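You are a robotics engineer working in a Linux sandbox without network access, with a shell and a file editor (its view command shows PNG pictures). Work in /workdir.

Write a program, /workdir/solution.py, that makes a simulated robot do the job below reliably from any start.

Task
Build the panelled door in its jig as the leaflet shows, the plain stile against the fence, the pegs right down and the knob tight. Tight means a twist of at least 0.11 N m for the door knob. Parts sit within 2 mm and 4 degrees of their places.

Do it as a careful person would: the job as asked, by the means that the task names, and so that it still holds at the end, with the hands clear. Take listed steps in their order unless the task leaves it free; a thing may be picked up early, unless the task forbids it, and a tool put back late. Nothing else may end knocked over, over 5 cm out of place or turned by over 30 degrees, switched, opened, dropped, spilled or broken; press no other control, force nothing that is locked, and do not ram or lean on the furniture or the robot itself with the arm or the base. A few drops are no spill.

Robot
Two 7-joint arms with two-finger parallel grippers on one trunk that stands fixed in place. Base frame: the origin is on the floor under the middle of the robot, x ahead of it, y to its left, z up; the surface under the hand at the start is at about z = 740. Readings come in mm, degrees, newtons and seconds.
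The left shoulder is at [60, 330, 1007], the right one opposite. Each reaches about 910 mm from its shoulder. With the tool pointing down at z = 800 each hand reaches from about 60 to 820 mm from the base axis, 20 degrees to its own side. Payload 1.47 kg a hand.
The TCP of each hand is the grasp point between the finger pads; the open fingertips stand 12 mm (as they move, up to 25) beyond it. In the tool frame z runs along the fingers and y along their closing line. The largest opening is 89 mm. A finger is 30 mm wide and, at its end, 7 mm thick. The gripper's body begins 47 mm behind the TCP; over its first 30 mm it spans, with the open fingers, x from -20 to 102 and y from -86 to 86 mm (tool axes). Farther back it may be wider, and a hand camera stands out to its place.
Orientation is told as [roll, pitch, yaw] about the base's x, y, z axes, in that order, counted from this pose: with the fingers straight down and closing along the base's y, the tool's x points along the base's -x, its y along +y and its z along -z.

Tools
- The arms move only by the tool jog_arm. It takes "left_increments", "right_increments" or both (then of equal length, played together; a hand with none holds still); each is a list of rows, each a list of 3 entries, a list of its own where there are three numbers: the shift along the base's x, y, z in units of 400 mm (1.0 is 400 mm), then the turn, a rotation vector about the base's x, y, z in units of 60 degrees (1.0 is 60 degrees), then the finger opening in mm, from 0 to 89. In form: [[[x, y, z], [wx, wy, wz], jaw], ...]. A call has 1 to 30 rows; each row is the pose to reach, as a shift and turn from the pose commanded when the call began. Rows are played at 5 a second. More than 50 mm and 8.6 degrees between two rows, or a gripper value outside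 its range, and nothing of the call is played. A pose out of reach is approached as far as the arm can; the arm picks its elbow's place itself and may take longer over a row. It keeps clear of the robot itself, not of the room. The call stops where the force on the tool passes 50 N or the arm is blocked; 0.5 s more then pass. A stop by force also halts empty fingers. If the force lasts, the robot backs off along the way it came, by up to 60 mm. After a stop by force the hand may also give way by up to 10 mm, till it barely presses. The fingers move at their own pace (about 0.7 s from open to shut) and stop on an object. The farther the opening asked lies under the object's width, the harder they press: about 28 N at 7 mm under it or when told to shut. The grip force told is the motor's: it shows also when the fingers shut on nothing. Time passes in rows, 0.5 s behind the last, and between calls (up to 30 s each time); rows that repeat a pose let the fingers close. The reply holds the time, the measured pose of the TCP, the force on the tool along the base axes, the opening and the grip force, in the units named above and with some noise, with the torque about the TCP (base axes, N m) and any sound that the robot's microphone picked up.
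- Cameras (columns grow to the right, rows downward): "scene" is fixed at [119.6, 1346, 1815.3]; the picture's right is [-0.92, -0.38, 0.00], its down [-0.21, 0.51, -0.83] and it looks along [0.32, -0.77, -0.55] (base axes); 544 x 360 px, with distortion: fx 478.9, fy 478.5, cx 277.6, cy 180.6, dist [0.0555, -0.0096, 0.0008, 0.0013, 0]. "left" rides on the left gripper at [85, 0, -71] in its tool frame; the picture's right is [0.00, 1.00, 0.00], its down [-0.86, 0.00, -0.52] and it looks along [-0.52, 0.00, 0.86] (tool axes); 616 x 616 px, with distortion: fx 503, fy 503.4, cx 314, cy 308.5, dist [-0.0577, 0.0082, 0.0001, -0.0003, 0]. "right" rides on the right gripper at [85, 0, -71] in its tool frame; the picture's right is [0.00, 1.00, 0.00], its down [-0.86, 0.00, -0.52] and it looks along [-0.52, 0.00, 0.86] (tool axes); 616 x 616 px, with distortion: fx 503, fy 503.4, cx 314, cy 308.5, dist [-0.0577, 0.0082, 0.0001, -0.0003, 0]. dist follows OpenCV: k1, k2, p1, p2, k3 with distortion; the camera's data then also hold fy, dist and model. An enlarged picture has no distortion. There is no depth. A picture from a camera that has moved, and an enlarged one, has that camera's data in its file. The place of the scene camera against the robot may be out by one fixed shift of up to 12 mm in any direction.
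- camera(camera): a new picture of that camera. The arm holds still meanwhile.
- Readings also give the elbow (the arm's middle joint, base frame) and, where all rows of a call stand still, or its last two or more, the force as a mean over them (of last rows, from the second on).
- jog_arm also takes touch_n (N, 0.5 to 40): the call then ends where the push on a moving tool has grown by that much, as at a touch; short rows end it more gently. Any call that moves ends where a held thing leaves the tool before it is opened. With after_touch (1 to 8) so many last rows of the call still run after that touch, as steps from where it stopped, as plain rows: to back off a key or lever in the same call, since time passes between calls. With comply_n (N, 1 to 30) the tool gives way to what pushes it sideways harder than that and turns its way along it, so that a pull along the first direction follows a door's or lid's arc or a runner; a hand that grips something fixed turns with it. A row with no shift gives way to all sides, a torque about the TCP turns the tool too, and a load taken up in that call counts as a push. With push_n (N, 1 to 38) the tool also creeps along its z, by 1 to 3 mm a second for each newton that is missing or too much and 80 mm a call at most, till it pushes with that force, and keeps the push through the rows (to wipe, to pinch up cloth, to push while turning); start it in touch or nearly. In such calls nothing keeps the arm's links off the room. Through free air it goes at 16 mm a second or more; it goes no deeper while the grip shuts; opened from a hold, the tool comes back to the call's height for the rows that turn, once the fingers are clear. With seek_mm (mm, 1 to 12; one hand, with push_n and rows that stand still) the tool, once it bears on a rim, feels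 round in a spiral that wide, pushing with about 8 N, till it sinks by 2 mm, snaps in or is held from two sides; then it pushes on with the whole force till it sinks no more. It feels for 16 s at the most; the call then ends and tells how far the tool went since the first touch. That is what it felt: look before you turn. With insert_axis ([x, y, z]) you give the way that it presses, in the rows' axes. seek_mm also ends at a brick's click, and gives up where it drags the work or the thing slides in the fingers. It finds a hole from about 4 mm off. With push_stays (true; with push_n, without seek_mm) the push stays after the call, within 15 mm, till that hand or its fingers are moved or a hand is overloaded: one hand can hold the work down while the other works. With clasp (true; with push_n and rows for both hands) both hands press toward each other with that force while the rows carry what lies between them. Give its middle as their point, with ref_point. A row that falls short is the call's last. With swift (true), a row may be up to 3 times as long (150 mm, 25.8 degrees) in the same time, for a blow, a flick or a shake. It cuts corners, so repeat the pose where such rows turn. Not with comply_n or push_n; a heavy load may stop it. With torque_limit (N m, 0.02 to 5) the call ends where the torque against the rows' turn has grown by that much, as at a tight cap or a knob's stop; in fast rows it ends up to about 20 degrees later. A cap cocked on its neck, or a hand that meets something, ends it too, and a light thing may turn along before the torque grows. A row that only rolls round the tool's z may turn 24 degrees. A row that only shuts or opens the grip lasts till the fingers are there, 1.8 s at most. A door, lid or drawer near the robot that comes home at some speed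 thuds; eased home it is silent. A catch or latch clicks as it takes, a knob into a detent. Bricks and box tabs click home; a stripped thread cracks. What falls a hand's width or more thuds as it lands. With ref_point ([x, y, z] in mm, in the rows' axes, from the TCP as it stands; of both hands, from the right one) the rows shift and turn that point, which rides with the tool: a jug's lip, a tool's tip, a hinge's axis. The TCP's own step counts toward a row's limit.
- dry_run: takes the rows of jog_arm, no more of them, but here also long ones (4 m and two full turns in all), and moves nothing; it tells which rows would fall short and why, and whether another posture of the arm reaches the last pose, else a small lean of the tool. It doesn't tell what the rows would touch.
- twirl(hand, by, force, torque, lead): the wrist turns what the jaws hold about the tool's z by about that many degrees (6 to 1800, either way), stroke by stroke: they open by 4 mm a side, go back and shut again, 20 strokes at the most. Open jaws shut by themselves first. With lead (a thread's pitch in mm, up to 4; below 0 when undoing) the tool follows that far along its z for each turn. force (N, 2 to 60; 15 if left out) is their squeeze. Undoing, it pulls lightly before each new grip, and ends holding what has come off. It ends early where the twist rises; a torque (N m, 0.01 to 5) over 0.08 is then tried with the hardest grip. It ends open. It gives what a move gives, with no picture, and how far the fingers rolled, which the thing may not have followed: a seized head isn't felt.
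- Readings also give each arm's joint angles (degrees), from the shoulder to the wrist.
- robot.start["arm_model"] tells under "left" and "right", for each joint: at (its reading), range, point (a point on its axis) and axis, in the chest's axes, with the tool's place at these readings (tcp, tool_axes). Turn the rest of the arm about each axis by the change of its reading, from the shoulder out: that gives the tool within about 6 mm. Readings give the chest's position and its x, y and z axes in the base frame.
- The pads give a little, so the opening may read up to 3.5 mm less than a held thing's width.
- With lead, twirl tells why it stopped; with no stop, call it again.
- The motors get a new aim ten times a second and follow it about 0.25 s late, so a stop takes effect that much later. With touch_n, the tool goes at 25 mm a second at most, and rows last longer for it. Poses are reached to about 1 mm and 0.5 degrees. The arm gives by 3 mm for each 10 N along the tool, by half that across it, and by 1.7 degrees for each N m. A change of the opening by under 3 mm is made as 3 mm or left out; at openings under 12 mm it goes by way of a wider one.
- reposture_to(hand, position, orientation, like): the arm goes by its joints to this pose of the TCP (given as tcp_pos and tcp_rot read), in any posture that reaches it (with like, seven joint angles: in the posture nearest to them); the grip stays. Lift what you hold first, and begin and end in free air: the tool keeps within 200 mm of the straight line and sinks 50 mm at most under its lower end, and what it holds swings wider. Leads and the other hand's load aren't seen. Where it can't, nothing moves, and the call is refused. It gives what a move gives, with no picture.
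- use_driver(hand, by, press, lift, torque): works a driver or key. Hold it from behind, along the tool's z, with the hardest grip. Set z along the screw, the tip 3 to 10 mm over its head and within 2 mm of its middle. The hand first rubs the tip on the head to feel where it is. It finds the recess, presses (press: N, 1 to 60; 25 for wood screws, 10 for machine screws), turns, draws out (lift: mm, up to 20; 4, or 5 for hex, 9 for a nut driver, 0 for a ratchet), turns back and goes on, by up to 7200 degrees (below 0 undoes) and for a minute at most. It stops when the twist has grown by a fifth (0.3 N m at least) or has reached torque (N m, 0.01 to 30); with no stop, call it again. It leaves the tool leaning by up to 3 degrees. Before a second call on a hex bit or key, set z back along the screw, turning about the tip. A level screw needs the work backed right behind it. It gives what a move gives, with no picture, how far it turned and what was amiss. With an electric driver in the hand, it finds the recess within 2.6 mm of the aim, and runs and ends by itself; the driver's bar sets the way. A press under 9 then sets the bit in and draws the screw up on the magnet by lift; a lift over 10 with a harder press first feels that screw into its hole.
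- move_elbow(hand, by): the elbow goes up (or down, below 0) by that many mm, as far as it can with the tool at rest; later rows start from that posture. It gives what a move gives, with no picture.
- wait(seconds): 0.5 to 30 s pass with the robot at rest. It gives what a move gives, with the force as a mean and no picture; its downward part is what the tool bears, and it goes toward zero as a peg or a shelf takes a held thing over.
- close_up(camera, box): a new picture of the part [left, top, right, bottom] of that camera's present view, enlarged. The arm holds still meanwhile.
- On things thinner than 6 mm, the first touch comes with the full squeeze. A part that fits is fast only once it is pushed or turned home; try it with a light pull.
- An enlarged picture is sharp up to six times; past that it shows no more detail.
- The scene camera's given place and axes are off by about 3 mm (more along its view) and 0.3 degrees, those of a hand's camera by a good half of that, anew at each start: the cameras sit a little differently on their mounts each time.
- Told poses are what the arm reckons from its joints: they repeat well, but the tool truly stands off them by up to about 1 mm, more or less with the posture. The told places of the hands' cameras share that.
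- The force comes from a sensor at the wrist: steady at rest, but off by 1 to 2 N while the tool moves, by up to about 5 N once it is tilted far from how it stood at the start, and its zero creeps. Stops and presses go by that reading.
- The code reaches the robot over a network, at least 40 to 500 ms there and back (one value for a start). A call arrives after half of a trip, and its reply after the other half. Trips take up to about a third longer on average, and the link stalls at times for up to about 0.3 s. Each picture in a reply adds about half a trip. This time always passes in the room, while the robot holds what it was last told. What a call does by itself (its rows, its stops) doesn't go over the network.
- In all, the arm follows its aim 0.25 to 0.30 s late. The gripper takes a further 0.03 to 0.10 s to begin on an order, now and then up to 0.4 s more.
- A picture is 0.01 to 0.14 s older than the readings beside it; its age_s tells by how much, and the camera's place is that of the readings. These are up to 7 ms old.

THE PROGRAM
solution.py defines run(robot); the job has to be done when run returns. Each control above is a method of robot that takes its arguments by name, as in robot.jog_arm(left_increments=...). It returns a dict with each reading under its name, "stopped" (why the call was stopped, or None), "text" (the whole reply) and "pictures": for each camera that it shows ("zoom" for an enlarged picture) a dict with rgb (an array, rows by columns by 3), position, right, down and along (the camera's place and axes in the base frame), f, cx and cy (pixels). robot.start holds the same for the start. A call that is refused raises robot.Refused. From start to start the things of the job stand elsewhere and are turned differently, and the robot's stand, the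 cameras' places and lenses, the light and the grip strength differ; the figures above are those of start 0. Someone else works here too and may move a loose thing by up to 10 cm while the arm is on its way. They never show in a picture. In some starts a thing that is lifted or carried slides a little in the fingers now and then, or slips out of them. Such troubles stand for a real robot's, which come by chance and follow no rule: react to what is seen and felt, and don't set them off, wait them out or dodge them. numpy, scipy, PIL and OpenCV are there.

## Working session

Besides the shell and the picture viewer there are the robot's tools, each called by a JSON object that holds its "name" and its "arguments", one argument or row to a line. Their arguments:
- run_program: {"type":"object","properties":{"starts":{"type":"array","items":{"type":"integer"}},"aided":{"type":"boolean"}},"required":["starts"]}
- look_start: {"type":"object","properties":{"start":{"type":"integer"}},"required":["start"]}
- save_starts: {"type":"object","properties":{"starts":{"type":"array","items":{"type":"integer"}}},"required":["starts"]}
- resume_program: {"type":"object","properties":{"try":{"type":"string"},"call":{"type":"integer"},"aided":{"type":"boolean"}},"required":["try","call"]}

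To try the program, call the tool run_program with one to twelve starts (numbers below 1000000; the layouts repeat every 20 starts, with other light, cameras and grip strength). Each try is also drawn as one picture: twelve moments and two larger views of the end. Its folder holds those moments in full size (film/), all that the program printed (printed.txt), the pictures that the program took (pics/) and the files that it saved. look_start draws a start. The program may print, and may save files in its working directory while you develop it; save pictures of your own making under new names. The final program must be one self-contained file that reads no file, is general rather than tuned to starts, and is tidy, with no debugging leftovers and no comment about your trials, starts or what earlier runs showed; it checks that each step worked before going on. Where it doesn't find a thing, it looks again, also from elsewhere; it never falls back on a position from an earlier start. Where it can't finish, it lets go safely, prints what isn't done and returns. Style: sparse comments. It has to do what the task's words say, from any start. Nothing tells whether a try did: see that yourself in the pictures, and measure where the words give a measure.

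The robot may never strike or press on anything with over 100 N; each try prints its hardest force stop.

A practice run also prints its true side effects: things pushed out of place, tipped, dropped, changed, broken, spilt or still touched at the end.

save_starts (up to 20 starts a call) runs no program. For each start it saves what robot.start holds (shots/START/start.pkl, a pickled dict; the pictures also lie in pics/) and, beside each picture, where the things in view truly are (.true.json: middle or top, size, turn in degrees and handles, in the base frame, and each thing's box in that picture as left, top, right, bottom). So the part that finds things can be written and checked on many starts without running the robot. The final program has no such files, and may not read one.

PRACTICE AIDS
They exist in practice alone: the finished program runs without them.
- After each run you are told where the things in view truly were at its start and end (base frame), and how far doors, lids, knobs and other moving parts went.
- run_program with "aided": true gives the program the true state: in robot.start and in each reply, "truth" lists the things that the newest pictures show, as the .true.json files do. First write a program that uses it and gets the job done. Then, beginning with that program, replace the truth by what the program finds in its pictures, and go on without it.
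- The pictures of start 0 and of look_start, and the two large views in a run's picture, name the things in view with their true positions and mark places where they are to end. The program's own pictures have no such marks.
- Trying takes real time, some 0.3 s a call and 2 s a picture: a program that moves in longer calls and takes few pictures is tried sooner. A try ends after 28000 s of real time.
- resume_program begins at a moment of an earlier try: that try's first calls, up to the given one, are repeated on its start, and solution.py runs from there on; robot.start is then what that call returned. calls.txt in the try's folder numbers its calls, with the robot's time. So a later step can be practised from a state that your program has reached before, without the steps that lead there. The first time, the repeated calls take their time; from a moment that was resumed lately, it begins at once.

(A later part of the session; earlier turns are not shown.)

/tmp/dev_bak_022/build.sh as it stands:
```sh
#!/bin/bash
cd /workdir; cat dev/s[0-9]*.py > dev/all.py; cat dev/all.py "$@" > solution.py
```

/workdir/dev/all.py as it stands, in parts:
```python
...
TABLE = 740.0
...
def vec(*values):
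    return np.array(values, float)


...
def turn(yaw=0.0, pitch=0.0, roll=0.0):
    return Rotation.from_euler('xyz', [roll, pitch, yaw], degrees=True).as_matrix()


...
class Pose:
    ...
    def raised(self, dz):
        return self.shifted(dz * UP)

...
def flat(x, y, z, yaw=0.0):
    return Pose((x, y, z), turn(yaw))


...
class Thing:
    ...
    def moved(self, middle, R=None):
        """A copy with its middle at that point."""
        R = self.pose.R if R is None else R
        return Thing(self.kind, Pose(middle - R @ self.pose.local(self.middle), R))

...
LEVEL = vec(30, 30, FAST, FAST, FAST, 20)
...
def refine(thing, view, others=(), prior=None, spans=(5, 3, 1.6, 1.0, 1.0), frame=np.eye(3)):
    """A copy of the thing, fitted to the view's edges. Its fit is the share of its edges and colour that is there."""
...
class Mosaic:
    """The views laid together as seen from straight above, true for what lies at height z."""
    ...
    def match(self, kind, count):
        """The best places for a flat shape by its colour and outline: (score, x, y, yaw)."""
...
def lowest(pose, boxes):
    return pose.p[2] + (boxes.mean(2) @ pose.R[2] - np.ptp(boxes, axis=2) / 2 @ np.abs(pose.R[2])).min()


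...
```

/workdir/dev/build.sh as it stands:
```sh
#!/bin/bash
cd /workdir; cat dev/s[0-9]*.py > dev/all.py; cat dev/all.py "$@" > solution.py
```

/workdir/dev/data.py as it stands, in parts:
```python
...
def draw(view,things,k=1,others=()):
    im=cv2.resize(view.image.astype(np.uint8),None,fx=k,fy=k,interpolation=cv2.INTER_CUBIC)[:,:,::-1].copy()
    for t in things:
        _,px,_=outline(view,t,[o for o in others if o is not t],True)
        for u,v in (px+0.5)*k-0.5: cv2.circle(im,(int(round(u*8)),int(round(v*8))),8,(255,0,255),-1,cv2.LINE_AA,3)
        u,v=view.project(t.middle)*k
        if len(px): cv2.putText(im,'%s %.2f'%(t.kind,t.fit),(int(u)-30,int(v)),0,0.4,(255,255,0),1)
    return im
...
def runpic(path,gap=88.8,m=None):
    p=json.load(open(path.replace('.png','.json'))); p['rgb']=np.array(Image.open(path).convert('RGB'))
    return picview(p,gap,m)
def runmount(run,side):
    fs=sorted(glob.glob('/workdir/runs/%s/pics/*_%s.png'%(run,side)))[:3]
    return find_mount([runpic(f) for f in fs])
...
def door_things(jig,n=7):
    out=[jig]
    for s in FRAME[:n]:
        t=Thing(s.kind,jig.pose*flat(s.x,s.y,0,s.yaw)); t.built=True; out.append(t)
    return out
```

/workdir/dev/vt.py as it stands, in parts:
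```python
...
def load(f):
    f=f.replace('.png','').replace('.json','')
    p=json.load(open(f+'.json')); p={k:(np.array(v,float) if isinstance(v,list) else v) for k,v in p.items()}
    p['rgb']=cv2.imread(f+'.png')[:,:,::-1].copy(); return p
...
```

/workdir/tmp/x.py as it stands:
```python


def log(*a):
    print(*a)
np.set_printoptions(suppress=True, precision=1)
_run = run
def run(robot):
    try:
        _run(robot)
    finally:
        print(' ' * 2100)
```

View /workdir/tmp/a.png

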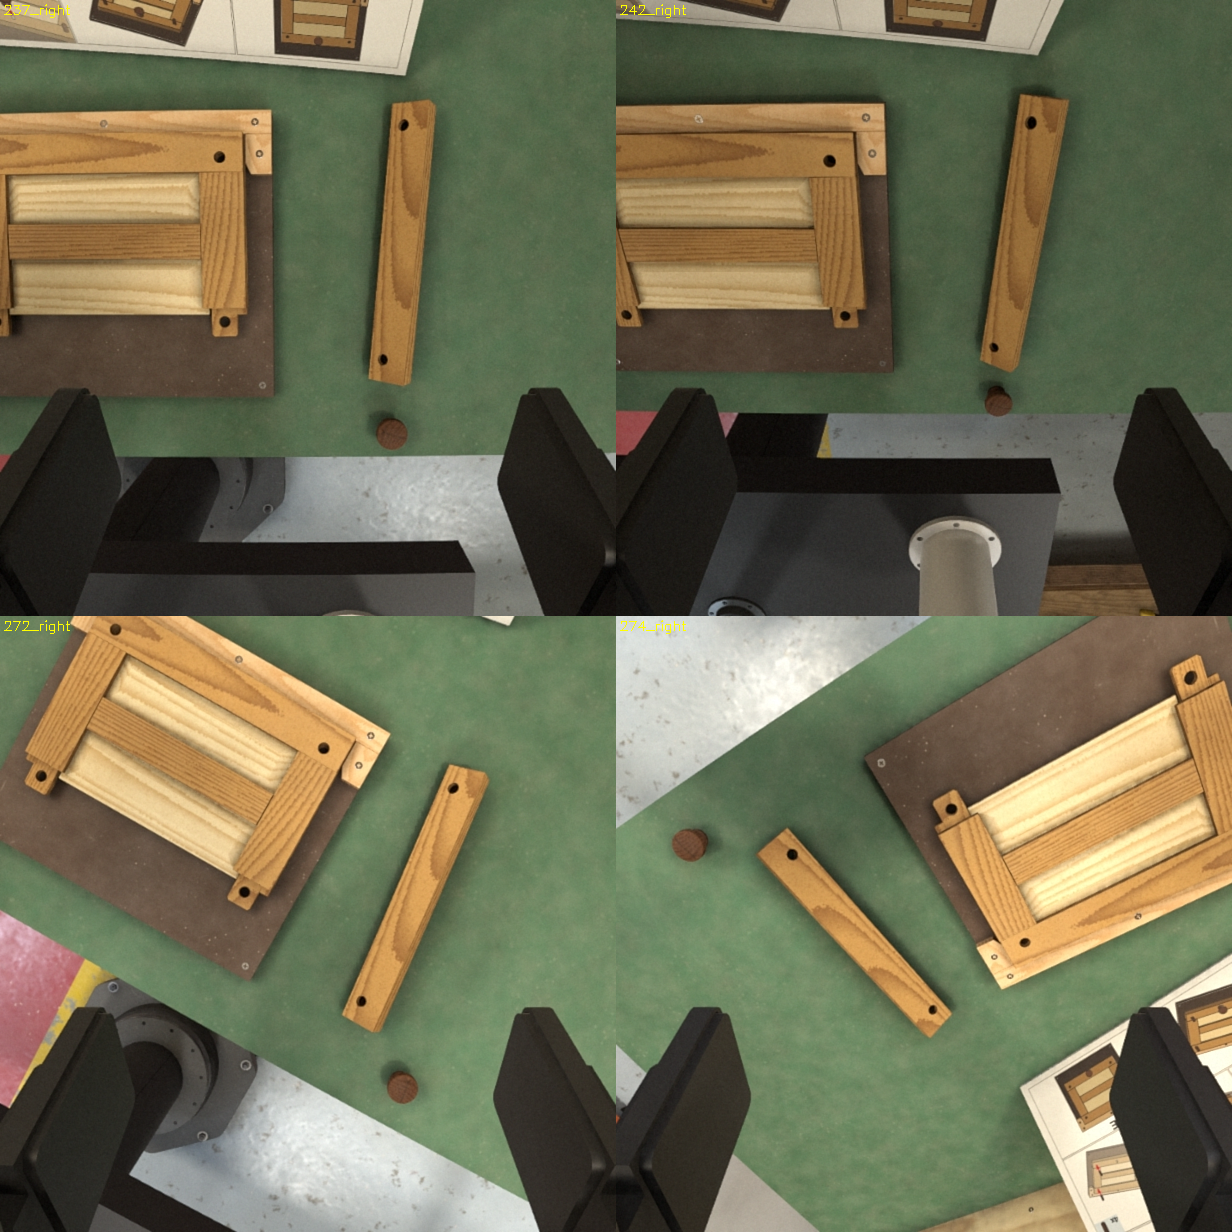

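```bash
cd /workdir; for s in 121 131; do paste <(grep camera runs/039_start$s/calls.txt) <(ls runs/039_start$s/pics/*.png | sed 's/.*\///' | grep -v ^000) | sed -n 28,52p; echo; done; cat tmp/cfg2.py tmp/built.py tmp/res.py tmp/drops.py; python - <<'E'
import pickle
s=pickle.load(open('shots/0/start.pkl','rb'))
print(s['arm_model']['right'])
E
```

```text
190 410.6 s camera	227_right.png
193 416.8 s camera	230_right.png
200 426.6 s camera	237_right.png
204 434.3 s camera	242_right.png
206 438.5 s camera	244_left.png
209 443.5 s camera	247_left.png
212 448.7 s camera	250_right.png
214 451.5 s camera	252_right.png
216 457.4 s camera	255_left.png
219 462.2 s camera	258_left.png
222 467.4 s camera	261_right.png
224 470.0 s camera	263_right.png
226 476.9 s camera	265_left.png
229 481.6 s camera	269_left.png
232 487.5 s camera	272_right.png
234 490.1 s camera	274_right.png
237 502.2 s camera	277_right.png
241 512.0 s camera	282_left.png
243 514.6 s camera	284_left.png
246 519.5 s camera	287_right.png
248 522.1 s camera	289_right.png
250 527.5 s camera	291_left.png
253 532.4 s camera	294_left.png
256 537.3 s camera	298_right.png
258 540.0 s camera	300_right.png

148 296.6 s camera	182_left.png
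150 298.6 s camera	184_left.png
152 306.2 s camera	186_left.png
154 310.2 s camera	188_left.png
162 324.2 s camera	197_left.png
164 328.0 s camera	199_left.png
178 354.1 s camera	215_left.png
181 360.5 s camera	218_right.png
190 379.6 s camera	228_right.png
193 386.4 s camera	231_left.png
206 410.8 s camera	246_left.png
209 417.1 s camera	249_right.png
216 426.4 s camera	256_right.png
219 432.1 s camera	259_right.png
222 440.2 s camera	263_right.png
224 442.9 s camera	265_right.png
231 452.5 s camera	272_right.png
233 456.9 s camera	274_right.png
236 465.6 s camera	278_left.png
238 468.1 s camera	280_left.png
240 470.3 s camera	282_right.png
243 475.4 s camera	285_right.png
246 482.8 s camera	288_left.png
248 486.1 s camera	290_left.png
250 488.2 s camera	293_right.png

JIG, LEAF, NDONE, SEED, COUNT = (753, -50), (856, 34, 740, -3), 11, 1, 8

_init = Door.__init__
def init(door, robot):
    _init(door, robot)
    jig = door.jig = Thing('jig', flat(*JIG, 752))
    door.things = [jig, Thing('leaflet', flat(*LEAF)), Thing('rack', flat(JIG[0] - 223, JIG[1] + 350, 740, 90))]
    for s in STEPS[:NDONE]:
        t = Thing(s.kind, jig.pose * flat(s.x, s.y, 0, s.yaw)); t.built = True
        door.things.append(t); door.done[s] = t
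    door.last_seen = jig.pose(vec(-180, -260, 0)); door.surveys = 1
Door.__init__ = init

_run2 = run
def run(robot):
    rows = [[[0, 0, 0.04 * i], [0, 0, 0], 89] for i in (0, 0, 0, 1, 2, 2, 2)]
    reply = robot.jog_arm(left_increments=rows, right_increments=rows)
    pics = {side: robot.camera(camera=side)['pictures'][side] for side in ('left', 'right')}
    robot.start.update(reply); robot.start['pictures'] = pics
    _run2(robot)

_go, _work = Bench.go, Door.work
RNG, N = np.random.default_rng(SEED), [0]
def go(self, hand, goal, jaw):
    if hand.held and not hand.held.lying and N[0] < COUNT and np.linalg.norm(goal.p - hand.aim.p) > 20:
        N[0] += 1; self.tries.clear()
        rows = self.way(hand, goal, jaw)
        k = rng_k = min(RNG.integers(2, len(rows) + 3), len(rows) - 1)
        rows = [(pose, j if i < k else hand.width + 14) for i, (pose, j) in enumerate(rows[:k + 2])]
        if len(rows) > 12:
            hand.play(rows[:-10]); rows = rows[-10:]
        hand.play(rows + rows[-1:])
        print('INJECT', N[0], hand.held.kind, 'at', hand.pose.p)
        self.check_load(hand)
    return _go(self, hand, goal, jaw)
Bench.go = go
{'at': [82.98, -21.46, -49.73, 117.81, -16.62, 76.99, -140.78], 'range': [[-175.0, 175.0], [-116.0, 118.0], [-175.0, 175.0], [-3.0, 181.0], [-175.0, 175.0], [-95.0, 178.0], [-175.0, 175.0]], 'point': [[60.0, -330.0, 0.0], [60.0, -330.0, 0.0], [46.9, -436.4, 272.7], [90.5, -410.0, 285.1], [376.3, -206.0, 280.4], [376.3, -206.0, 280.4], [435.3, -158.0, 183.4]], 'axis': [[0.0, 0.0, 1.0], [-0.9925, 0.1223, 0.0], [-0.0447, -0.3632, 0.9307], [-0.5547, 0.7838, 0.2792], [0.7558, 0.615, -0.225], [-0.6311, 0.7757, 0.0006], [-0.0003, 0.0005, -1.0]], 'slides': [False, False, False, False, False, False, False], 'tcp': [435.2, -157.9, 33.6], 'tool_axes':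 [[-1.0, 0.0015, 0.0003], [0.0015, 1.0, 0.0005], [-0.0003, 0.0005, -1.0]]}
```

```bash
cd /workdir; grep -h "no longer between" runs/0[23]*_start*/printed.txt | sort | uniq -c; for d in runs/03[25]_start* runs/039_start* runs/02[0-9]_start*; do grep -v "^go\|^reposture\|^   built" $d/printed.txt | grep -B1 -A2 "no longer between" | grep "^take\|^found\|no longer" | cut -c1-120 | sed "s|^|$(basename $d) |"; done | head -150; cat dev/data.py
```

```text
      1     self.lose(thing, 'is no longer between the fingers')
      1 <run_path>.Trouble: the knob is no longer between the fingers
      1 TROUBLE the muntin is no longer between the fingers
      2 TROUBLE the panel is no longer between the fingers
      4 TROUBLE the peg is no longer between the fingers
      1 TROUBLE the plain stile is no longer between the fingers
      1 TROUBLE the rail is no longer between the fingers
      1 Trying again the muntin is no longer between the fingers
      1 Trying again the plain stile is no longer between the fingers
     12 Trying again: the knob is no longer between the fingers.
     10 Trying again: the knob stile is no longer between the fingers.
      9 Trying again: the muntin is no longer between the fingers.
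     13 Trying again: the panel is no longer between the fingers.
     36 Trying again: the peg is no longer between the fingers.
      5 Trying again: the plain stile is no longer between the fingers.
     15 Trying again: the rail is no longer between the fingers.
      4 the rail is no longer between the fingers
032_start103 take panel (504.2, 413.4, 740.0 | yaw 9.8, tilt 0.0) left fit 1.00 [ 0.7 -0.6 -0. ] (0.0, 0.0, 23.3 | yaw 180.0, tilt 0.
032_start103 Trying again: the panel is no longer between the fingers.
032_start103 found panel (487.9, 382.2, 740.0 | yaw 177.4, tilt 0.0) 1.00
032_start103 take panel (487.9, 382.2, 740.0 | yaw 177.4, tilt 0.0) left fit 1.00 [-0.7  0.6  0. ] (0.0, 0.0, 23.3 | yaw -0.0, tilt 0
032_start103 take peg (269.7, 363.6, 740.0 | yaw 0.0, tilt 0.0) left fit 0.98 [-0.8  1.   0. ] (0.0, 0.0, 50.0 | yaw 60.0, tilt 0.0) 
032_start103 Trying again: the peg is no longer between the fingers.
032_start103 found peg (360.7, 160.3, 745.0 | yaw 89.7, tilt 90.0) 0.90
032_start103 take peg (359.4, 161.2, 745.0 | yaw 89.8, tilt 90.0) left fit 0.89 [-0.  -0.6 -0. ] (-24.0, -0.0, 34.3 | yaw 0.0, tilt 3
032_start103 Trying again: the peg is no longer between the fingers.
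032_start103 found peg (360.3, 155.9, 755.3 | yaw 85.7, tilt 105.8) 0.81
032_start103 take peg (362.9, 155.6, 755.3 | yaw 90.7, tilt 105.8) right fit 1.00 [-1.4  1.8 -0. ] (-24.0, 0.0, 5.7 | yaw 180.0, tilt
032_start103 Trying again: the peg is no longer between the fingers.
032_start103 found peg (359.3, 156.1, 755.7 | yaw 85.6, tilt 106.5) 0.81
032_start103 take peg (362.8, 154.9, 755.7 | yaw 90.4, tilt 106.5) right fit 0.98 [-2.6  2.9  0. ] (-24.0, 0.0, 5.7 | yaw 180.0, tilt
032_start103 Trying again: the peg is no longer between the fingers.
032_start103 found peg (358.9, 155.5, 753.3 | yaw 84.5, tilt 102.4) 0.85
032_start103 take peg (361.6, 153.2, 753.3 | yaw 88.5, tilt 102.4) right fit 1.00 [-2.7  3.4  0. ] (-24.0, 0.0, 5.7 | yaw 180.0, tilt
032_start103 Trying again: the peg is no longer between the fingers.
032_start103 found peg (360.3, 155.3, 755.2 | yaw 84.8, tilt 105.8) 0.83
032_start103 take peg (363.4, 155.2, 755.2 | yaw 89.2, tilt 105.8) right fit 0.93 [-2.3  1.6 -0. ] (-24.0, 0.0, 5.7 | yaw 180.0, tilt
032_start103 Trying again: the peg is no longer between the fingers.
032_start103 found peg (361.5, 154.9, 755.7 | yaw 82.5, tilt 106.6) 0.81
032_start103 take peg (365.2, 156.5, 755.7 | yaw 87.7, tilt 106.6) right fit 0.97 [-3.2  0.8 -0. ] (-24.0, 0.0, 5.7 | yaw 180.0, tilt
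032_start103 Trying again: the peg is no longer between the fingers.
032_start103 found peg (364.6, 155.3, 755.2 | yaw 83.5, tilt 105.7) 0.82
032_start103 take peg (367.3, 157.1, 755.2 | yaw 87.7, tilt 105.7) right fit 0.88 [-2.2 -0.6 -0. ] (-24.0, 0.0, 5.7 | yaw 180.0, tilt
032_start103 Trying again: the peg is no longer between the fingers.
032_start103 found peg (365.0, 155.7, 756.2 | yaw 83.2, tilt 107.1) 0.80
032_start103 take peg (368.9, 157.0, 756.2 | yaw 88.4, tilt 107.1) right fit 0.98 [-2.6  0.4 -0. ] (-24.0, 0.0, 5.7 | yaw 180.0, tilt
032_start103 Trying again: the peg is no longer between the fingers.
032_start103 found peg (364.6, 155.6, 754.8 | yaw 84.3, tilt 105.0) 0.81
032_start103 take peg (367.1, 156.6, 754.8 | yaw 88.7, tilt 105.0) right fit 0.92 [-2.3  0.6 -0. ] (-24.0, 0.0, 5.7 | yaw 180.0, tilt
032_start103 Trying again: the peg is no longer between the fingers.
032_start103 found peg (365.6, 155.5, 754.8 | yaw 84.1, tilt 105.1) 0.84
032_start103 take peg (369.0, 155.8, 754.8 | yaw 88.9, tilt 105.1) right fit 0.98 [-2.8  1.  -0. ] (-24.0, 0.0, 5.7 | yaw 180.0, tilt
032_start103 Trying again: the peg is no longer between the fingers.
032_start103 found peg (366.2, 155.3, 745.0 | yaw 84.7, tilt 90.0) 0.83
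032_start105 take panel (580.4, 441.0, 740.0 | yaw 15.6, tilt 0.0) left fit 1.00 [0.8 1.9 0. ] (0.0, 0.0, 23.3 | yaw 180.0, tilt 0.0)
032_start105 Trying again: the panel is no longer between the fingers.
032_start105 found panel (562.5, 430.8, 740.0 | yaw 8.4, tilt 0.0) 0.99
032_start105 take panel (562.5, 430.8, 740.0 | yaw 8.4, tilt 0.0) left fit 1.00 [-0.9 -1.1 -0. ] (0.0, 0.0, 23.3 | yaw 180.0, tilt 0.
032_start105 take peg (380.8, 381.3, 744.0 | yaw -0.0, tilt 0.0) left fit 0.90 [-0.4 -1.3  0. ] (0.0, 0.0, 50.0 | yaw 75.0, tilt 0.0)
032_start105 Trying again: the peg is no longer between the fingers.
032_start105 found peg (413.4, 279.7, 745.0 | yaw 43.3, tilt 90.0) 0.89
032_start105 take peg (381.4, 338.9, 744.0 | yaw -0.0, tilt 0.0) left fit 0.90 [-1.1  1.2  0. ] (0.0, 0.0, 50.0 | yaw 75.0, tilt 0.0)
032_start106 take rail (568.3, 307.1, 740.0 | yaw 19.4, tilt 0.0) left fit 0.92 [ 0.8  0.1 -0. ] (0.0, 0.0, 26.5 | yaw 180.0, tilt 0.
032_start106 Trying again: the rail is no longer between the fingers.
032_start106 found rail (498.3, 185.5, 740.0 | yaw 10.5, tilt 0.0) 0.90
032_start106 take rail (518.7, -289.9, 740.0 | yaw -176.4, tilt 0.0) right fit 0.90 [ 2.2  1.5 -0. ] (0.0, 0.0, 26.5 | yaw -0.0, tilt
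032_start106 take peg (381.5, 291.1, 744.0 | yaw -0.0, tilt 0.0) left fit 0.93 [-1.2 -1.   0. ] (0.0, 0.0, 50.0 | yaw 45.0, tilt 0.0)
032_start106 Trying again: the peg is no longer between the fingers.
032_start106 found peg (420.3, -53.7, 770.0 | yaw 0.0, tilt 0.0) 1.00
032_start106 take peg (421.4, -55.6, 770.0 | yaw -0.3, tilt 0.0) left fit 1.00 [1.6 0.9 0. ] (0.0, 0.0, 50.0 | yaw 15.0, tilt 0.0) 22
035_start110 take panel (659.4, 378.9, 740.0 | yaw 110.3, tilt 0.0) left fit 1.00 [-0.2 -1.6 -0. ] (0.0, 0.0, 23.3 | yaw -0.0, tilt 0
035_start110 Trying again: the panel is no longer between the fingers.
035_start110 found panel (623.7, 254.3, 740.0 | yaw 102.8, tilt 0.0) 0.99
035_start110 take panel (623.7, 254.3, 740.0 | yaw 102.8, tilt 0.0) left fit 1.00 [-1.1  1.  -0. ] (0.0, 0.0, 23.3 | yaw -0.0, tilt 0
035_start110 take knob stile (615.0, -249.1, 740.0 | yaw 0.5, tilt 0.0) right fit 1.00 [-2.2  0.9  0. ] (0.0, 0.0, 26.9 | yaw 180.0, 
035_start110 Trying again: the knob stile is no longer between the fingers.
035_start110 found knob stile (612.1, -262.3, 740.0 | yaw 0.9, tilt 0.0) 0.99
035_start110 take knob stile (612.1, -262.3, 740.0 | yaw 0.9, tilt 0.0) right fit 1.00 [ 0.5  0.3 -0. ] (0.0, 0.0, 26.9 | yaw 180.0, 
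035_start111 take panel (786.3, -302.9, 740.0 | yaw 1.8, tilt 0.0) right fit 0.93 [ 3.3 -0.8 -0. ] (-32.0, 0.0, 23.3 | yaw 180.0, til
035_start111 Trying again: the panel is no longer between the fingers.
035_start111 found panel (880.9, -298.7, 740.0 | yaw 2.0, tilt 0.0) 0.98
035_start111 take panel (880.9, -298.7, 740.0 | yaw 2.0, tilt 0.0) right fit 1.00 [ 2.6 -0.2 -0. ] (-39.3, 0.0, 27.5 | yaw 180.0, til
035_start112 take plain stile (540.6, 310.1, 740.0 | yaw -2.5, tilt 0.0) left fit 1.00 [-1.8  1.2  0. ] (0.0, 0.0, 26.9 | yaw 180.0, 
035_start112 Trying again: the plain stile is no longer between the fingers.
035_start112 found plain stile (593.4, 104.1, 752.0 | yaw -87.1, tilt 0.0) 0.91
035_start112 take peg (429.7, 469.8, 744.0 | yaw 0.0, tilt 0.0) left fit 0.93 [-0.   0.5 -0. ] (0.0, 0.0, 50.0 | yaw 90.0, tilt 0.0) 
035_start112 Trying again: the peg is no longer between the fingers.
035_start112 found peg (562.2, 78.4, 775.0 | yaw 80.6, tilt 90.0) 0.73
035_start112 take peg (492.0, -79.5, 740.0 | yaw 60.1, tilt 0.0) right fit 0.96 [ 0.4 -0.4 -0. ] (0.0, 0.0, 50.0 | yaw 60.0, tilt 0.0
035_start112 Trying again: the peg is no longer between the fingers.
035_start112 found peg (612.2, -211.0, 745.0 | yaw 176.0, tilt 90.0) 0.90
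035_start112 take peg (429.9, 391.0, 744.0 | yaw 0.0, tilt 0.0) left fit 0.93 [-0.4 -1.1 -0. ] (0.0, 0.0, 50.0 | yaw 105.0, tilt 0.0)
035_start112 Trying again: the knob is no longer between the fingers.
035_start112 found knob (509.6, 121.2, 795.0 | yaw 0.0, tilt 180.0) 0.86
035_start117 take muntin (692.4, -496.3, 740.0 | yaw 25.5, tilt 0.0) right fit 1.00 [-0.7  0.1 -0. ] (0.0, 0.0, 27.2 | yaw 180.0, til
035_start117 Trying again: the muntin is no longer between the fingers.
035_start117 found muntin (669.2, -446.6, 740.0 | yaw 24.8, tilt 0.0) 0.97
035_start117 take muntin (669.2, -446.6, 740.0 | yaw 24.8, tilt 0.0) right fit 1.00 [-1.1 -0.1 -0. ] (0.0, 0.0, 27.2 | yaw 180.0, til
035_start117 take panel (791.9, 340.4, 740.0 | yaw 168.8, tilt 0.0) left fit 1.00 [ 0.4  0.2 -0. ] (32.0, 0.0, 23.3 | yaw -0.0, tilt 
035_start117 Trying again: the panel is no longer between the fingers.
035_start117 found panel (783.2, 341.0, 740.0 | yaw 170.5, tilt 0.0) 1.00
035_start117 take panel (783.2, 341.0, 740.0 | yaw 170.5, tilt 0.0) left fit 1.00 [-0.1  0.4 -0. ] (32.0, 0.0, 23.3 | yaw -0.0, tilt 
035_start117 take peg (572.3, 180.2, 740.0 | yaw -0.0, tilt 0.0) right fit 0.98 [-1.5 -0.5 -0. ] (-3.7, -3.7, 49.4 | yaw -135.0, tilt
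035_start117 Trying again: the peg is no longer between the fingers.
035_start117 found peg (584.4, 245.0, 745.0 | yaw 5.0, tilt 90.0) 0.89
039_start121 take knob stile (507.1, -319.4, 740.0 | yaw -7.9, tilt 0.0) right fit 1.00 [ 0.3 -0.6 -0. ] (0.0, 0.0, 26.9 | yaw 180.0,
039_start121 Trying again: the knob stile is no longer between the fingers.
039_start122 take rail (614.3, 351.2, 740.0 | yaw -9.5, tilt 0.0) left fit 0.92 [-1.1  0.6 -0. ] (0.0, 0.0, 26.5 | yaw 180.0, tilt 0.
039_start122 Trying again: the rail is no longer between the fingers.
039_start122 found rail (592.8, 246.1, 740.0 | yaw -4.7, tilt 0.0) 0.88
039_start122 take rail (592.8, 246.1, 740.0 | yaw -4.7, tilt 0.0) left fit 0.97 [-0.9  0.6  0. ] (0.0, 0.0, 26.5 | yaw 180.0, tilt 0.
039_start122 take peg (481.3, 419.0, 744.0 | yaw 0.0, tilt 0.0) left fit 0.97 [-0.5  1.4  0. ] (0.0, 0.0, 50.0 | yaw 90.0, tilt 0.0) 
039_start122 Trying again: the peg is no longer between the fingers.
039_start122 found peg (681.1, 323.9, 745.0 | yaw 167.8, tilt 90.0) 0.89
039_start122 take peg (480.9, 379.4, 744.0 | yaw -0.0, tilt 0.0) left fit 0.90 [0.2 0.7 0. ] (0.0, 0.0, 50.0 | yaw 75.0, tilt 0.0) 22
039_start125 take panel (521.3, -314.4, 740.0 | yaw 1.8, tilt 0.0) right fit 1.00 [ 0.3 -1.   0. ] (0.0, 0.0, 23.3 | yaw 180.0, tilt 
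039_start125 Trying again: the panel is no longer between the fingers.
039_start125 found panel (521.4, -318.2, 740.0 | yaw 0.2, tilt 0.0) 1.00
039_start125 take panel (582.2, 443.1, 740.0 | yaw 15.7, tilt 0.0) left fit 1.00 [-1.7 -0.6  0. ] (0.0, 0.0, 23.3 | yaw 180.0, tilt 0
039_start128 take rail (403.4, 47.2, 752.0 | yaw 0.2, tilt 0.0) right fit 0.96 [-0.5  0.7  0. ] (0.0, 0.0, 26.5 | yaw 180.0, tilt 0.0
039_start128 Trying again: the rail is no longer between the fingers.
039_start128 found rail (403.0, 45.6, 752.0 | yaw 4.9, tilt 0.0) 0.91
039_start128 take rail (402.5, 45.5, 752.0 | yaw 4.8, tilt 0.0) right fit 0.93 [-0.3  0.5 -0. ] (0.0, 0.0, 26.5 | yaw 180.0, tilt 0.0
039_start128 take muntin (368.3, -500.2, 740.0 | yaw 155.8, tilt 0.0) right fit 1.00 [-0.2 -0.5 -0. ] (0.0, 0.0, 27.2 | yaw -0.0, til
039_start128 Trying again: the muntin is no longer between the fingers.
039_start128 found muntin (369.9, -498.5, 740.0 | yaw 155.3, tilt 0.0) 0.93
039_start128 take muntin (369.9, -498.5, 740.0 | yaw 155.3, tilt 0.0) right fit 1.00 [-0.6  0.3 -0. ] (0.0, 0.0, 27.2 | yaw -0.0, til
039_start130 take rail (676.5, -323.3, 740.0 | yaw -172.3, tilt 0.0) right fit 0.94 [ 2.4 -1.   0. ] (0.0, 0.0, 26.5 | yaw -0.0, tilt
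039_start130 Trying again: the rail is no longer between the fingers.
039_start130 found rail (679.0, -310.8, 740.0 | yaw -162.2, tilt 0.0) 0.87
039_start130 take rail (679.0, -310.8, 740.0 | yaw -162.2, tilt 0.0) right fit 0.95 [ 0.4 -1.   0. ] (16.0, 0.0, 26.5 | yaw -0.0, til
039_start130 take panel (657.7, 378.7, 740.0 | yaw 110.3, tilt 0.0) left fit 1.00 [1.3 1.3 0. ] (0.0, 0.0, 23.3 | yaw -0.0, tilt 0.0)
039_start130 Trying again: the panel is no longer between the fingers.
039_start130 found panel (634.9, 243.1, 740.0 | yaw 117.8, tilt 0.0) 1.00
039_start130 take panel (634.9, 243.1, 740.0 | yaw 117.8, tilt 0.0) left fit 1.00 [-0.7  0.5  0. ] (0.0, 0.0, 23.3 | yaw -0.0, tilt 0
039_start131 take muntin (603.0, -419.3, 740.0 | yaw 86.5, tilt 0.0) right fit 1.00 [ 0.4 -0.9 -0. ] (0.0, 0.0, 27.2 | yaw 180.0, til
039_start131 Trying again: the muntin is no longer between the fingers.
039_start131 found muntin (555.6, -326.0, 740.0 | yaw 86.2, tilt 0.0) 0.98
039_start131 take muntin (555.6, -326.0, 740.0 | yaw 86.2, tilt 0.0) right fit 1.00 [-0.3  0.3 -0. ] (0.0, 0.0, 27.2 | yaw 180.0, til
039_start131 take knob stile (605.0, -155.8, 740.0 | yaw 0.8, tilt 0.0) right fit 1.00 [-0.9  0.3  0. ] (0.0, 0.0, 26.9 | yaw 180.0, 
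039_start131 Trying again: the knob stile is no longer between the fingers.
039_start131 found knob stile (604.5, -155.1, 740.0 | yaw -0.3, tilt 0.0) 1.00
039_start131 take knob stile (604.5, -155.1, 740.0 | yaw -0.3, tilt 0.0) right fit 1.00 [-0.1 -0.4  0. ] (0.0, 0.0, 26.9 | yaw 180.0,
039_start131 Trying again: the knob stile is no longer between the fingers.
020_start0 take plain stile (639.8, 216.9, 740.0 | yaw -6.7, tilt 0.0) left fit 1.00 [ 0.7 -0.8 -0. ] (-32.0, 0.0, 26.9 | yaw 180.0
020_start0 TROUBLE the plain stile is no longer between the fingers
020_start0 found plain stile (638.9, 213.7, 740.0 | yaw -8.0, tilt 0.0) 1.00
020_start0 take plain stile (638.9, 213.7, 740.0 | yaw -8.0, tilt 0.0) left fit 1.00 [-0.5  1.1 -0. ] (-32.0, 0.0, 26.9 | yaw 180.0
020_start1 take peg (378.5, 230.4, 744.0 | yaw -0.0, tilt 0.0) right fit 0.90 [ 1.7 -1.5 -0. ] (0.0, 0.0, 50.0 | yaw -0.0, tilt 0.0
020_start1 TROUBLE the peg is no longer between the fingers
020_start1 found peg (381.1, 231.7, 744.0 | yaw -0.0, tilt 0.0) 0.95
020_start1 take peg (381.1, 231.7, 744.0 | yaw -0.0, tilt 0.0) right fit 0.84 [-1.4 -2.6 -0. ] (0.0, 0.0, 50.0 | yaw -0.0, tilt 0.0
020_start5 take peg (379.5, 418.5, 744.0 | yaw 0.0, tilt 0.0) left fit 0.88 [ 0.5  1.  -0. ] (0.0, 0.0, 50.0 | yaw 75.0, tilt 0.0) 
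020_start5 TROUBLE the peg is no longer between the fingers
020_start5 found peg (501.5, 25.5, 775.0 | yaw 82.0, tilt 90.0) 0.90
020_start5 take peg (501.5, 25.5, 775.0 | yaw 82.0, tilt 90.0) left fit 0.73 [1.  1.5 0. ] (-24.0, -0.0, 36.3 | yaw 0.0, tilt 35.0)
020_start6 take muntin (653.9, -493.7, 740.0 | yaw 177.6, tilt 0.0) right fit 1.00 [-0.6 -1.4 -0. ] (0.0, 0.0, 27.2 | yaw -0.0, til
020_start6 TROUBLE the muntin is no longer between the fingers
020_start6 found muntin (654.7, -490.2, 740.0 | yaw 178.4, tilt 0.0) 0.95
020_start6 take muntin (654.7, -490.2, 740.0 | yaw 178.4, tilt 0.0) right fit 1.00 [ 0.  -1.3 -0. ] (0.0, 0.0, 27.2 | yaw -0.0, til
021_start6     self.lose(thing, 'is no longer between the fingers')
021_start6 <run_path>.Trouble: the knob is no longer between the fingers
022_start12 take peg (430.4, 469.4, 744.0 | yaw -0.0, tilt 0.0) left fit 0.94 [-0.1  1.2 -0. ] (0.0, 0.0, 50.0 | yaw 90.0, tilt 0.0)
022_start12 TROUBLE the peg is no longer between the fingers
022_start12 found peg (617.6, 13.6, 768.6 | yaw 170.2, tilt 90.0) 0.65
022_start13 take rail (605.4, -222.4, 740.0 | yaw 178.5, tilt 0.0) right fit 0.96 [-1.1  1.1  0. ] (0.0, 0.0, 26.5 | yaw -0.0, tilt 
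022_start13 TROUBLE the rail is no longer between the fingers
import sys,glob,pickle,json; sys.path.insert(0,'/workdir/dev')
from all import *
np.set_printoptions(suppress=True,precision=2,linewidth=200)
def surveys():
    for f in sorted(glob.glob('/workdir/runs/00[89]_start*/survey.pkl')):
        yield int(f.split('start')[1].split('/')[0]),pickle.load(open(f,'rb'))
def truth_things(truths):
    seen={}
    for tr in truths:
        for t in tr or []: seen[(t['name'],tuple(t['centre']))]=t
    out=[]
    for t in seen.values():
        n=t['name'].replace('door ','').replace('walnut ','')
        if n=='leaflet': continue
        yaw=t['yaw']+(-90 if n=='rail' else 0); c=t['centre']
        th=Thing(n,flat(c[0],c[1],t['foot_top_z'][0],yaw))
        if n=='peg' and t['tilt']>45: R=turn(yaw,90); th.pose=Pose(vec(*c)-R@vec(0,0,20),R)
        out.append(th)
    return out
def draw(view,things,k=1,others=()):
    im=cv2.resize(view.image.astype(np.uint8),None,fx=k,fy=k,interpolation=cv2.INTER_CUBIC)[:,:,::-1].copy()
    for t in things:
        _,px,_=outline(view,t,[o for o in others if o is not t],True)
        for u,v in (px+0.5)*k-0.5: cv2.circle(im,(int(round(u*8)),int(round(v*8))),8,(255,0,255),-1,cv2.LINE_AA,3)
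        u,v=view.project(t.middle)*k
        if len(px): cv2.putText(im,'%s %.2f'%(t.kind,t.fit),(int(u)-30,int(v)),0,0.4,(255,255,0),1)
    return im
def mkview(x,m=None): return View(x['pic'],Pose(x['p'],x['R']),x['gap'],m)
def picview(p,gap=88.8,m=None):
    ax=np.column_stack([p['right'],p['down'],p['along']]); c=Pose(p['position'],Rotation.from_matrix(ax).as_matrix())
    return View(p,c*CAMERA.inv(),gap,m)
def calviews(sv):
    out={}
    for h in ('left','right'):
        X=[x for x in sv if x['side']==h]; V=[mkview(x) for x in X]; find_mount(V)
        for x,v in zip(X,V): out[h,x['tag']]=v
    return out
from PIL import Image
def runpic(path,gap=88.8,m=None):
    p=json.load(open(path.replace('.png','.json'))); p['rgb']=np.array(Image.open(path).convert('RGB'))
    return picview(p,gap,m)
def runmount(run,side):
    fs=sorted(glob.glob('/workdir/runs/%s/pics/*_%s.png'%(run,side)))[:3]
    return find_mount([runpic(f) for f in fs])
def fitdraw(view,t,others=(),k=4,r=60):
    """crop with model points (green=found) and measured edge"""
    c=view.project(t.middle); u0,v0=int(c[0])-r,int(c[1])-r
    M=np.float32([[k,0,-u0*k+(k-1)/2],[0,k,-v0*k+(k-1)/2]])
    im=cv2.warpAffine(view.image.astype(np.uint8),M,(2*r*k,2*r*k),flags=cv2.INTER_CUBIC)[:,:,::-1].copy()
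    pts,px,n=outline(view,t,[o for o in others if o is not t],True); sc=view.scale(t.middle)
    inner=np.median(view.sample(px-0.7*(sc+2)*n),0)
    off,con=view.find_edges(px,n,max(sc,1.5),inner)
    for p,nn,o,cc in zip(px,n,off,con):
        q=(p-(u0,v0))*k+(k-1)/2; e=q+nn*o*k
        cv2.circle(im,tuple(int(x) for x in q),1,(255,0,255),-1)
        cv2.circle(im,tuple(int(x) for x in e),2,(0,255,0) if cc>0.0225 else (0,0,255),-1)
    cv2.putText(im,'%.2f'%t.fit,(5,15),0,0.5,(255,255,0),1)
    return im
def door_things(jig,n=7):
    out=[jig]
    for s in FRAME[:n]:
        t=Thing(s.kind,jig.pose*flat(s.x,s.y,0,s.yaw)); t.built=True; out.append(t)
    return out
```

```bash
cd /workdir; sed -n 191,201p runs/039_start121/calls.txt; cat > tmp/slip.py <<'E'

def run(robot):
    s = robot.start
    print(s['t'], s['right_tcp_pos'], s['right_finger_gap'], s['right_gripper_force'])
    print(s['text'][:1500] if 'text' in s else s.keys())
    robot.camera(camera='right')
    robot.camera(camera='scene')
E
dev/build.sh tmp/x.py tmp/slip.py
```

```text
191 415.5 s jog_arm
192 416.7 s jog_arm
193 416.8 s camera
194 418.2 s jog_arm
195 420.5 s jog_arm
196 421.5 s jog_arm
197 423.3 s jog_arm
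198 424.1 s jog_arm
199 426.5 s jog_arm
200 426.6 s camera
201 428.7 s jog_arm
```

{"name": "resume_program", "arguments": {
  "try": "039_start121",
  "call": 197
}}

```text
start 121: the program ran to its end; ended at 424 s after 2 calls; force stops 0; side effects: none; picture: runs/040_start121/film.png
truly, at the start (base frame, mm): plain stile middle [441.0, 111.0, 749.0], turned -179.0 degrees; knob stile middle [508.0, -320.0, 755.0], turned -8.0 degrees; muntin middle [513.0, -574.0, 749.0], turned -6.0 degrees; door rail middle [568.0, 183.0, 749.0], turned -99.0 degrees; door panel middle [565.0, 282.0, 748.0], turned 1.0 degrees; door rail middle [333.0, -197.0, 749.0], turned 180.0 degrees; door panel middle [442.0, -454.0, 748.0], turned -10.0 degrees; walnut peg middle [372.0, 383.0, 760.0], turned -36.0 degrees; walnut peg middle [380.0, 270.0, 764.0], turned -90.0 degrees; walnut peg middle [380.0, 230.0, 764.0], turned -90.0 degrees; walnut peg middle [380.0, 190.0, 764.0], turned -90.0 degrees; door knob middle [320.0, -369.0, 754.0], turned 135.0 degrees; leaflet middle [776.0, -180.0, 873.0], turned -95.0 degrees
truly, at the end (base frame, mm): plain stile middle [585.0, -100.0, 761.0], turned -90.0 degrees; knob stile middle [501.0, -380.0, 752.0], turned -5.0 degrees; muntin middle [505.0, -101.0, 761.0], turned 90.0 degrees; door rail middle [505.0, 10.0, 761.0], turned 90.0 degrees; door panel middle [545.0, -100.0, 760.0], turned -90.0 degrees; door rail middle [505.0, -211.0, 761.0], turned -89.0 degrees; door panel middle [466.0, -100.0, 760.0], turned 90.0 degrees; walnut peg middle [372.0, 383.0, 760.0], turned -36.0 degrees; walnut peg middle [380.0, 270.0, 764.0], turned -90.0 degrees; walnut peg middle [380.0, 230.0, 764.0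], turned -90.0 degrees; walnut peg middle [380.0, 190.0, 764.0], turned -90.0 degrees; door knob middle [320.0, -369.0, 754.0], turned 135.0 degrees; leaflet middle [776.0, -180.0, 873.0], turned -95.0 degrees
423.3 [491.7, -291.8, 827.9] 25.8 0.0
t: 423.3
left_tcp_pos: [400.1, 479.7, 1039.8]
left_tcp_rot: [0.0, -0.2, 149.8]
left_contact_force: [-0.2, 0.0, -0.4]
left_moment: [0.0, -0.03, -0.01]
left_finger_gap: 88.7
left_gripper_force: 0.0
left_joint angles: [-116.6, 57.5, 124.4, 121.6, -44.6, 97.3, -11.9]
left_elbow: [-4.9, 556.0, 1188.9]
right_tcp_pos: [491.7, -291.8, 827.9]
right_tcp_rot: [-0.1, 0.1, -175.0]
right_contact_force: [0.0, -0.4, 0.0]
right_moment: [0.06, 0.02, -0.02]
right_finger_gap: 25.8
right_gripper_force: 0.0
right_joint angles: [-59.1, 13.7, 64.2, 134.8, -19.0, 40.6, 14.0]
right_elbow: [148.0, -384.2, 1286.1]
right joints allow a turn about the tool's z of: [170.0, -220.0]
chest position: [-0.0, 0.0, 1006.9]
chest axes: [[1.0, 0.0, 0.0], [0.0, 1.0, 0.0], [0.0, 0.0, 1.0]]
stopped in row 6 (right hand): the held thing left the tool; the commanded pose is now the measured one
```

```bash
cd /workdir; cat > tmp/slip.py <<'E'

ALONG = 22
def run(robot):
    s = robot.start
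    p0 = np.array(s['right_tcp_pos']); ax = turn(-7.9)[:, 0]
    def rows(ds, jaw, **o):
        r = robot.jog_arm(right_increments=[[(np.array(d, float) / 400).tolist(), [0, 0, 0], jaw] for d in ds], **o)
        print(r['right_tcp_pos'], r['right_finger_gap'], r['stopped'])
        return r
    a = ALONG * ax
    rows([a + (0, -0.6, -17)] * 3, 48)
    rows([(0, 0, -5 * i) for i in range(1, 8)] + [(0, 0, -38)], 48, touch_n=4.0)
    rows([(0, 0, 0)], 26)
    rows([(0, 0, 20), (0, 0, 40), (0, 0, 60)] + [(-12 * i, 22 * i, 60) for i in range(1, 6)], 26)
E
dev/build.sh tmp/x.py tmp/slip.py
```

```text
(no output)
```

{"name": "resume_program", "arguments": {
  "try": "039_start121",
  "call": 193
}}

```text
start 121: the program ran to its end; ended at 423 s after 4 calls; force stops 0; side effects: none; picture: runs/041_start121/film.png
truly, at the start (base frame, mm): plain stile middle [441.0, 111.0, 749.0], turned -179.0 degrees; knob stile middle [508.0, -320.0, 755.0], turned -8.0 degrees; muntin middle [513.0, -574.0, 749.0], turned -6.0 degrees; door rail middle [568.0, 183.0, 749.0], turned -99.0 degrees; door panel middle [565.0, 282.0, 748.0], turned 1.0 degrees; door rail middle [333.0, -197.0, 749.0], turned 180.0 degrees; door panel middle [442.0, -454.0, 748.0], turned -10.0 degrees; walnut peg middle [372.0, 383.0, 760.0], turned -36.0 degrees; walnut peg middle [380.0, 270.0, 764.0], turned -90.0 degrees; walnut peg middle [380.0, 230.0, 764.0], turned -90.0 degrees; walnut peg middle [380.0, 190.0, 764.0], turned -90.0 degrees; door knob middle [320.0, -369.0, 754.0], turned 135.0 degrees; leaflet middle [776.0, -180.0, 873.0], turned -95.0 degrees
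truly, at the end (base frame, mm): plain stile middle [585.0, -100.0, 761.0], turned -90.0 degrees; knob stile middle [512.0, -312.0, 755.0], turned -7.0 degrees; muntin middle [505.0, -101.0, 761.0], turned 90.0 degrees; door rail middle [505.0, 10.0, 761.0], turned 90.0 degrees; door panel middle [545.0, -100.0, 760.0], turned -90.0 degrees; door rail middle [505.0, -211.0, 761.0], turned -89.0 degrees; door panel middle [466.0, -100.0, 760.0], turned 90.0 degrees; walnut peg middle [372.0, 383.0, 760.0], turned -36.0 degrees; walnut peg middle [380.0, 270.0, 764.0], turned -90.0 degrees; walnut peg middle [380.0, 230.0, 764.0], turned -90.0 degrees; walnut peg middle [380.0, 190.0, 764.0], turned -90.0 degrees; door knob middle [320.0, -369.0, 754.0], turned 135.0 degrees; leaflet middle [776.0, -180.0, 873.0], turned -95.0 degrees
[529.3, -323.1, 804.8] 47.9 None
[528.9, -322.9, 767.1] 47.9 None
[528.8, -322.9, 767.2] 36.0 None
[505.0, -278.5, 827.1] 25.8 stopped in row 6 (right hand): the held thing left the tool; the commanded pose is now the measured one
```

```bash
cd /workdir; sed -i 's/^ALONG = .*/ALONG = 4/' tmp/slip.py; dev/build.sh tmp/x.py tmp/slip.py
```

```text
(no output)
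```

{"name": "resume_program", "arguments": {
  "try": "039_start121",
  "call": 193
}}

```text
start 121: the program ran to its end; ended at 424 s after 4 calls; force stops 0; side effects: door knob stile is still touched; picture: runs/042_start121/film.png
truly, at the start (base frame, mm): plain stile middle [441.0, 111.0, 749.0], turned -179.0 degrees; knob stile middle [508.0, -320.0, 755.0], turned -8.0 degrees; muntin middle [513.0, -574.0, 749.0], turned -6.0 degrees; door rail middle [568.0, 183.0, 749.0], turned -99.0 degrees; door panel middle [565.0, 282.0, 748.0], turned 1.0 degrees; door rail middle [333.0, -197.0, 749.0], turned 180.0 degrees; door panel middle [442.0, -454.0, 748.0], turned -10.0 degrees; walnut peg middle [372.0, 383.0, 760.0], turned -36.0 degrees; walnut peg middle [380.0, 270.0, 764.0], turned -90.0 degrees; walnut peg middle [380.0, 230.0, 764.0], turned -90.0 degrees; walnut peg middle [380.0, 190.0, 764.0], turned -90.0 degrees; door knob middle [320.0, -369.0, 754.0], turned 135.0 degrees; leaflet middle [776.0, -180.0, 873.0], turned -95.0 degrees
truly, at the end (base frame, mm): plain stile middle [585.0, -100.0, 761.0], turned -90.0 degrees; knob stile middle [447.0, -210.0, 815.0], turned -8.0 degrees; muntin middle [505.0, -101.0, 761.0], turned 90.0 degrees; door panel middle [545.0, -100.0, 760.0], turned -90.0 degrees; door rail middle [505.0, -211.0, 761.0], turned -89.0 degrees; door panel middle [466.0, -100.0, 760.0], turned 90.0 degrees; walnut peg middle [372.0, 383.0, 760.0], turned -36.0 degrees; walnut peg middle [380.0, 270.0, 764.0], turned -90.0 degrees; walnut peg middle [380.0, 230.0, 764.0], turned -90.0 degrees; walnut peg middle [380.0, 190.0, 764.0], turned -90.0 degrees; door knob middle [320.0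, -369.0, 754.0], turned 135.0 degrees; leaflet middle [776.0, -180.0, 873.0], turned -95.0 degrees
[511.3, -320.9, 804.3] 47.9 None
[511.8, -320.2, 767.0] 47.9 None
[511.8, -320.4, 767.0] 36.0 None
[451.2, -211.2, 827.2] 36.0 None
```

```bash
cd /workdir; cat > tmp/t2.py <<'E'
from data import *
import glob
ims=[]
for run,jig in (('039_start121',(603,-100)),('039_start131',(703,50))):
    known=door_things(Thing('jig',flat(*jig,752)),6)
    m={s:runmount(run,s) for s in ('left','right')}
    for n in {'039_start121':('237_right','242_right','250_right','252_right','261_right','263_right'),'039_start131':('272_right','274_right','282_right','285_right','293_right')}[run]:
        v=runpic('/workdir/runs/%s/pics/%s.png'%(run,n),m=m[n[4:]])
        for s,x,y,yaw in Mosaic([v],TABLE+18).match('plain stile',3):
            if np.hypot(x-(501 if '121' in run else 604),y-(-380 if '121' in run else -206))>40: continue
            out=[]
            for half,roll in itertools.product((0,180),(34,-41,0)):
                g=Thing('plain stile',Pose(R=turn(yaw+half,0,roll))).moved(vec(x,y,TABLE))
                g.pose=g.pose.raised(TABLE-lowest(g.pose,g.shape.boxes))
                r=refine(g,v,known,LEVEL); out.append(r)
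            print(run,n,'%.2f %.0f %.0f %.0f'%(s,x,y,yaw),' '.join('%.2f'%r.fit for r in out), max(out,key=lambda r:r.fit).middle)
            ims.append(draw(v,[max(out,key=lambda r:r.fit)],1))
cv2.imwrite('/workdir/tmp/a.png',np.hstack([ims[0],ims[1]]))
E
dev/build.sh tmp/x.py; dev/py tmp/t2.py
```

```text
039_start121 237_right 0.91 502 -376 176 0.74 0.46 0.66 0.50 0.48 0.65 [ 502.12 -376.18  757.53]
039_start121 242_right 0.88 500 -376 176 0.72 0.45 0.54 0.53 0.46 0.53 [ 502.74 -376.29  757.53]
039_start121 252_right 0.91 502 -376 176 0.77 0.45 0.49 0.55 0.50 0.50 [ 502.05 -376.05  757.53]
039_start121 261_right 0.95 504 -376 176 0.87 0.79 0.45 0.78 0.46 0.45 [ 502.2  -376.22  757.53]
039_start121 263_right 0.91 504 -376 176 0.78 0.46 0.51 0.58 0.49 0.52 [ 501.92 -376.01  757.53]
039_start131 272_right 0.91 602 -202 8 0.48 0.49 0.66 0.95 0.43 0.67 [ 602.34 -201.97  757.53]
039_start131 274_right 0.89 606 -202 8 0.33 0.48 0.42 0.98 0.30 0.43 [ 602.68 -202.56  757.53]
039_start131 282_right 0.78 606 -204 8 0.69 0.48 0.41 0.92 0.85 0.41 [ 603.01 -202.03  757.53]
039_start131 285_right 0.92 602 -202 8 0.49 0.50 0.65 0.94 0.44 0.66 [ 602.7  -201.46  757.53]
039_start131 293_right 0.75 600 -202 8 0.84 0.46 0.39 0.88 0.50 0.41 [ 603.34 -202.2   757.53]
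```

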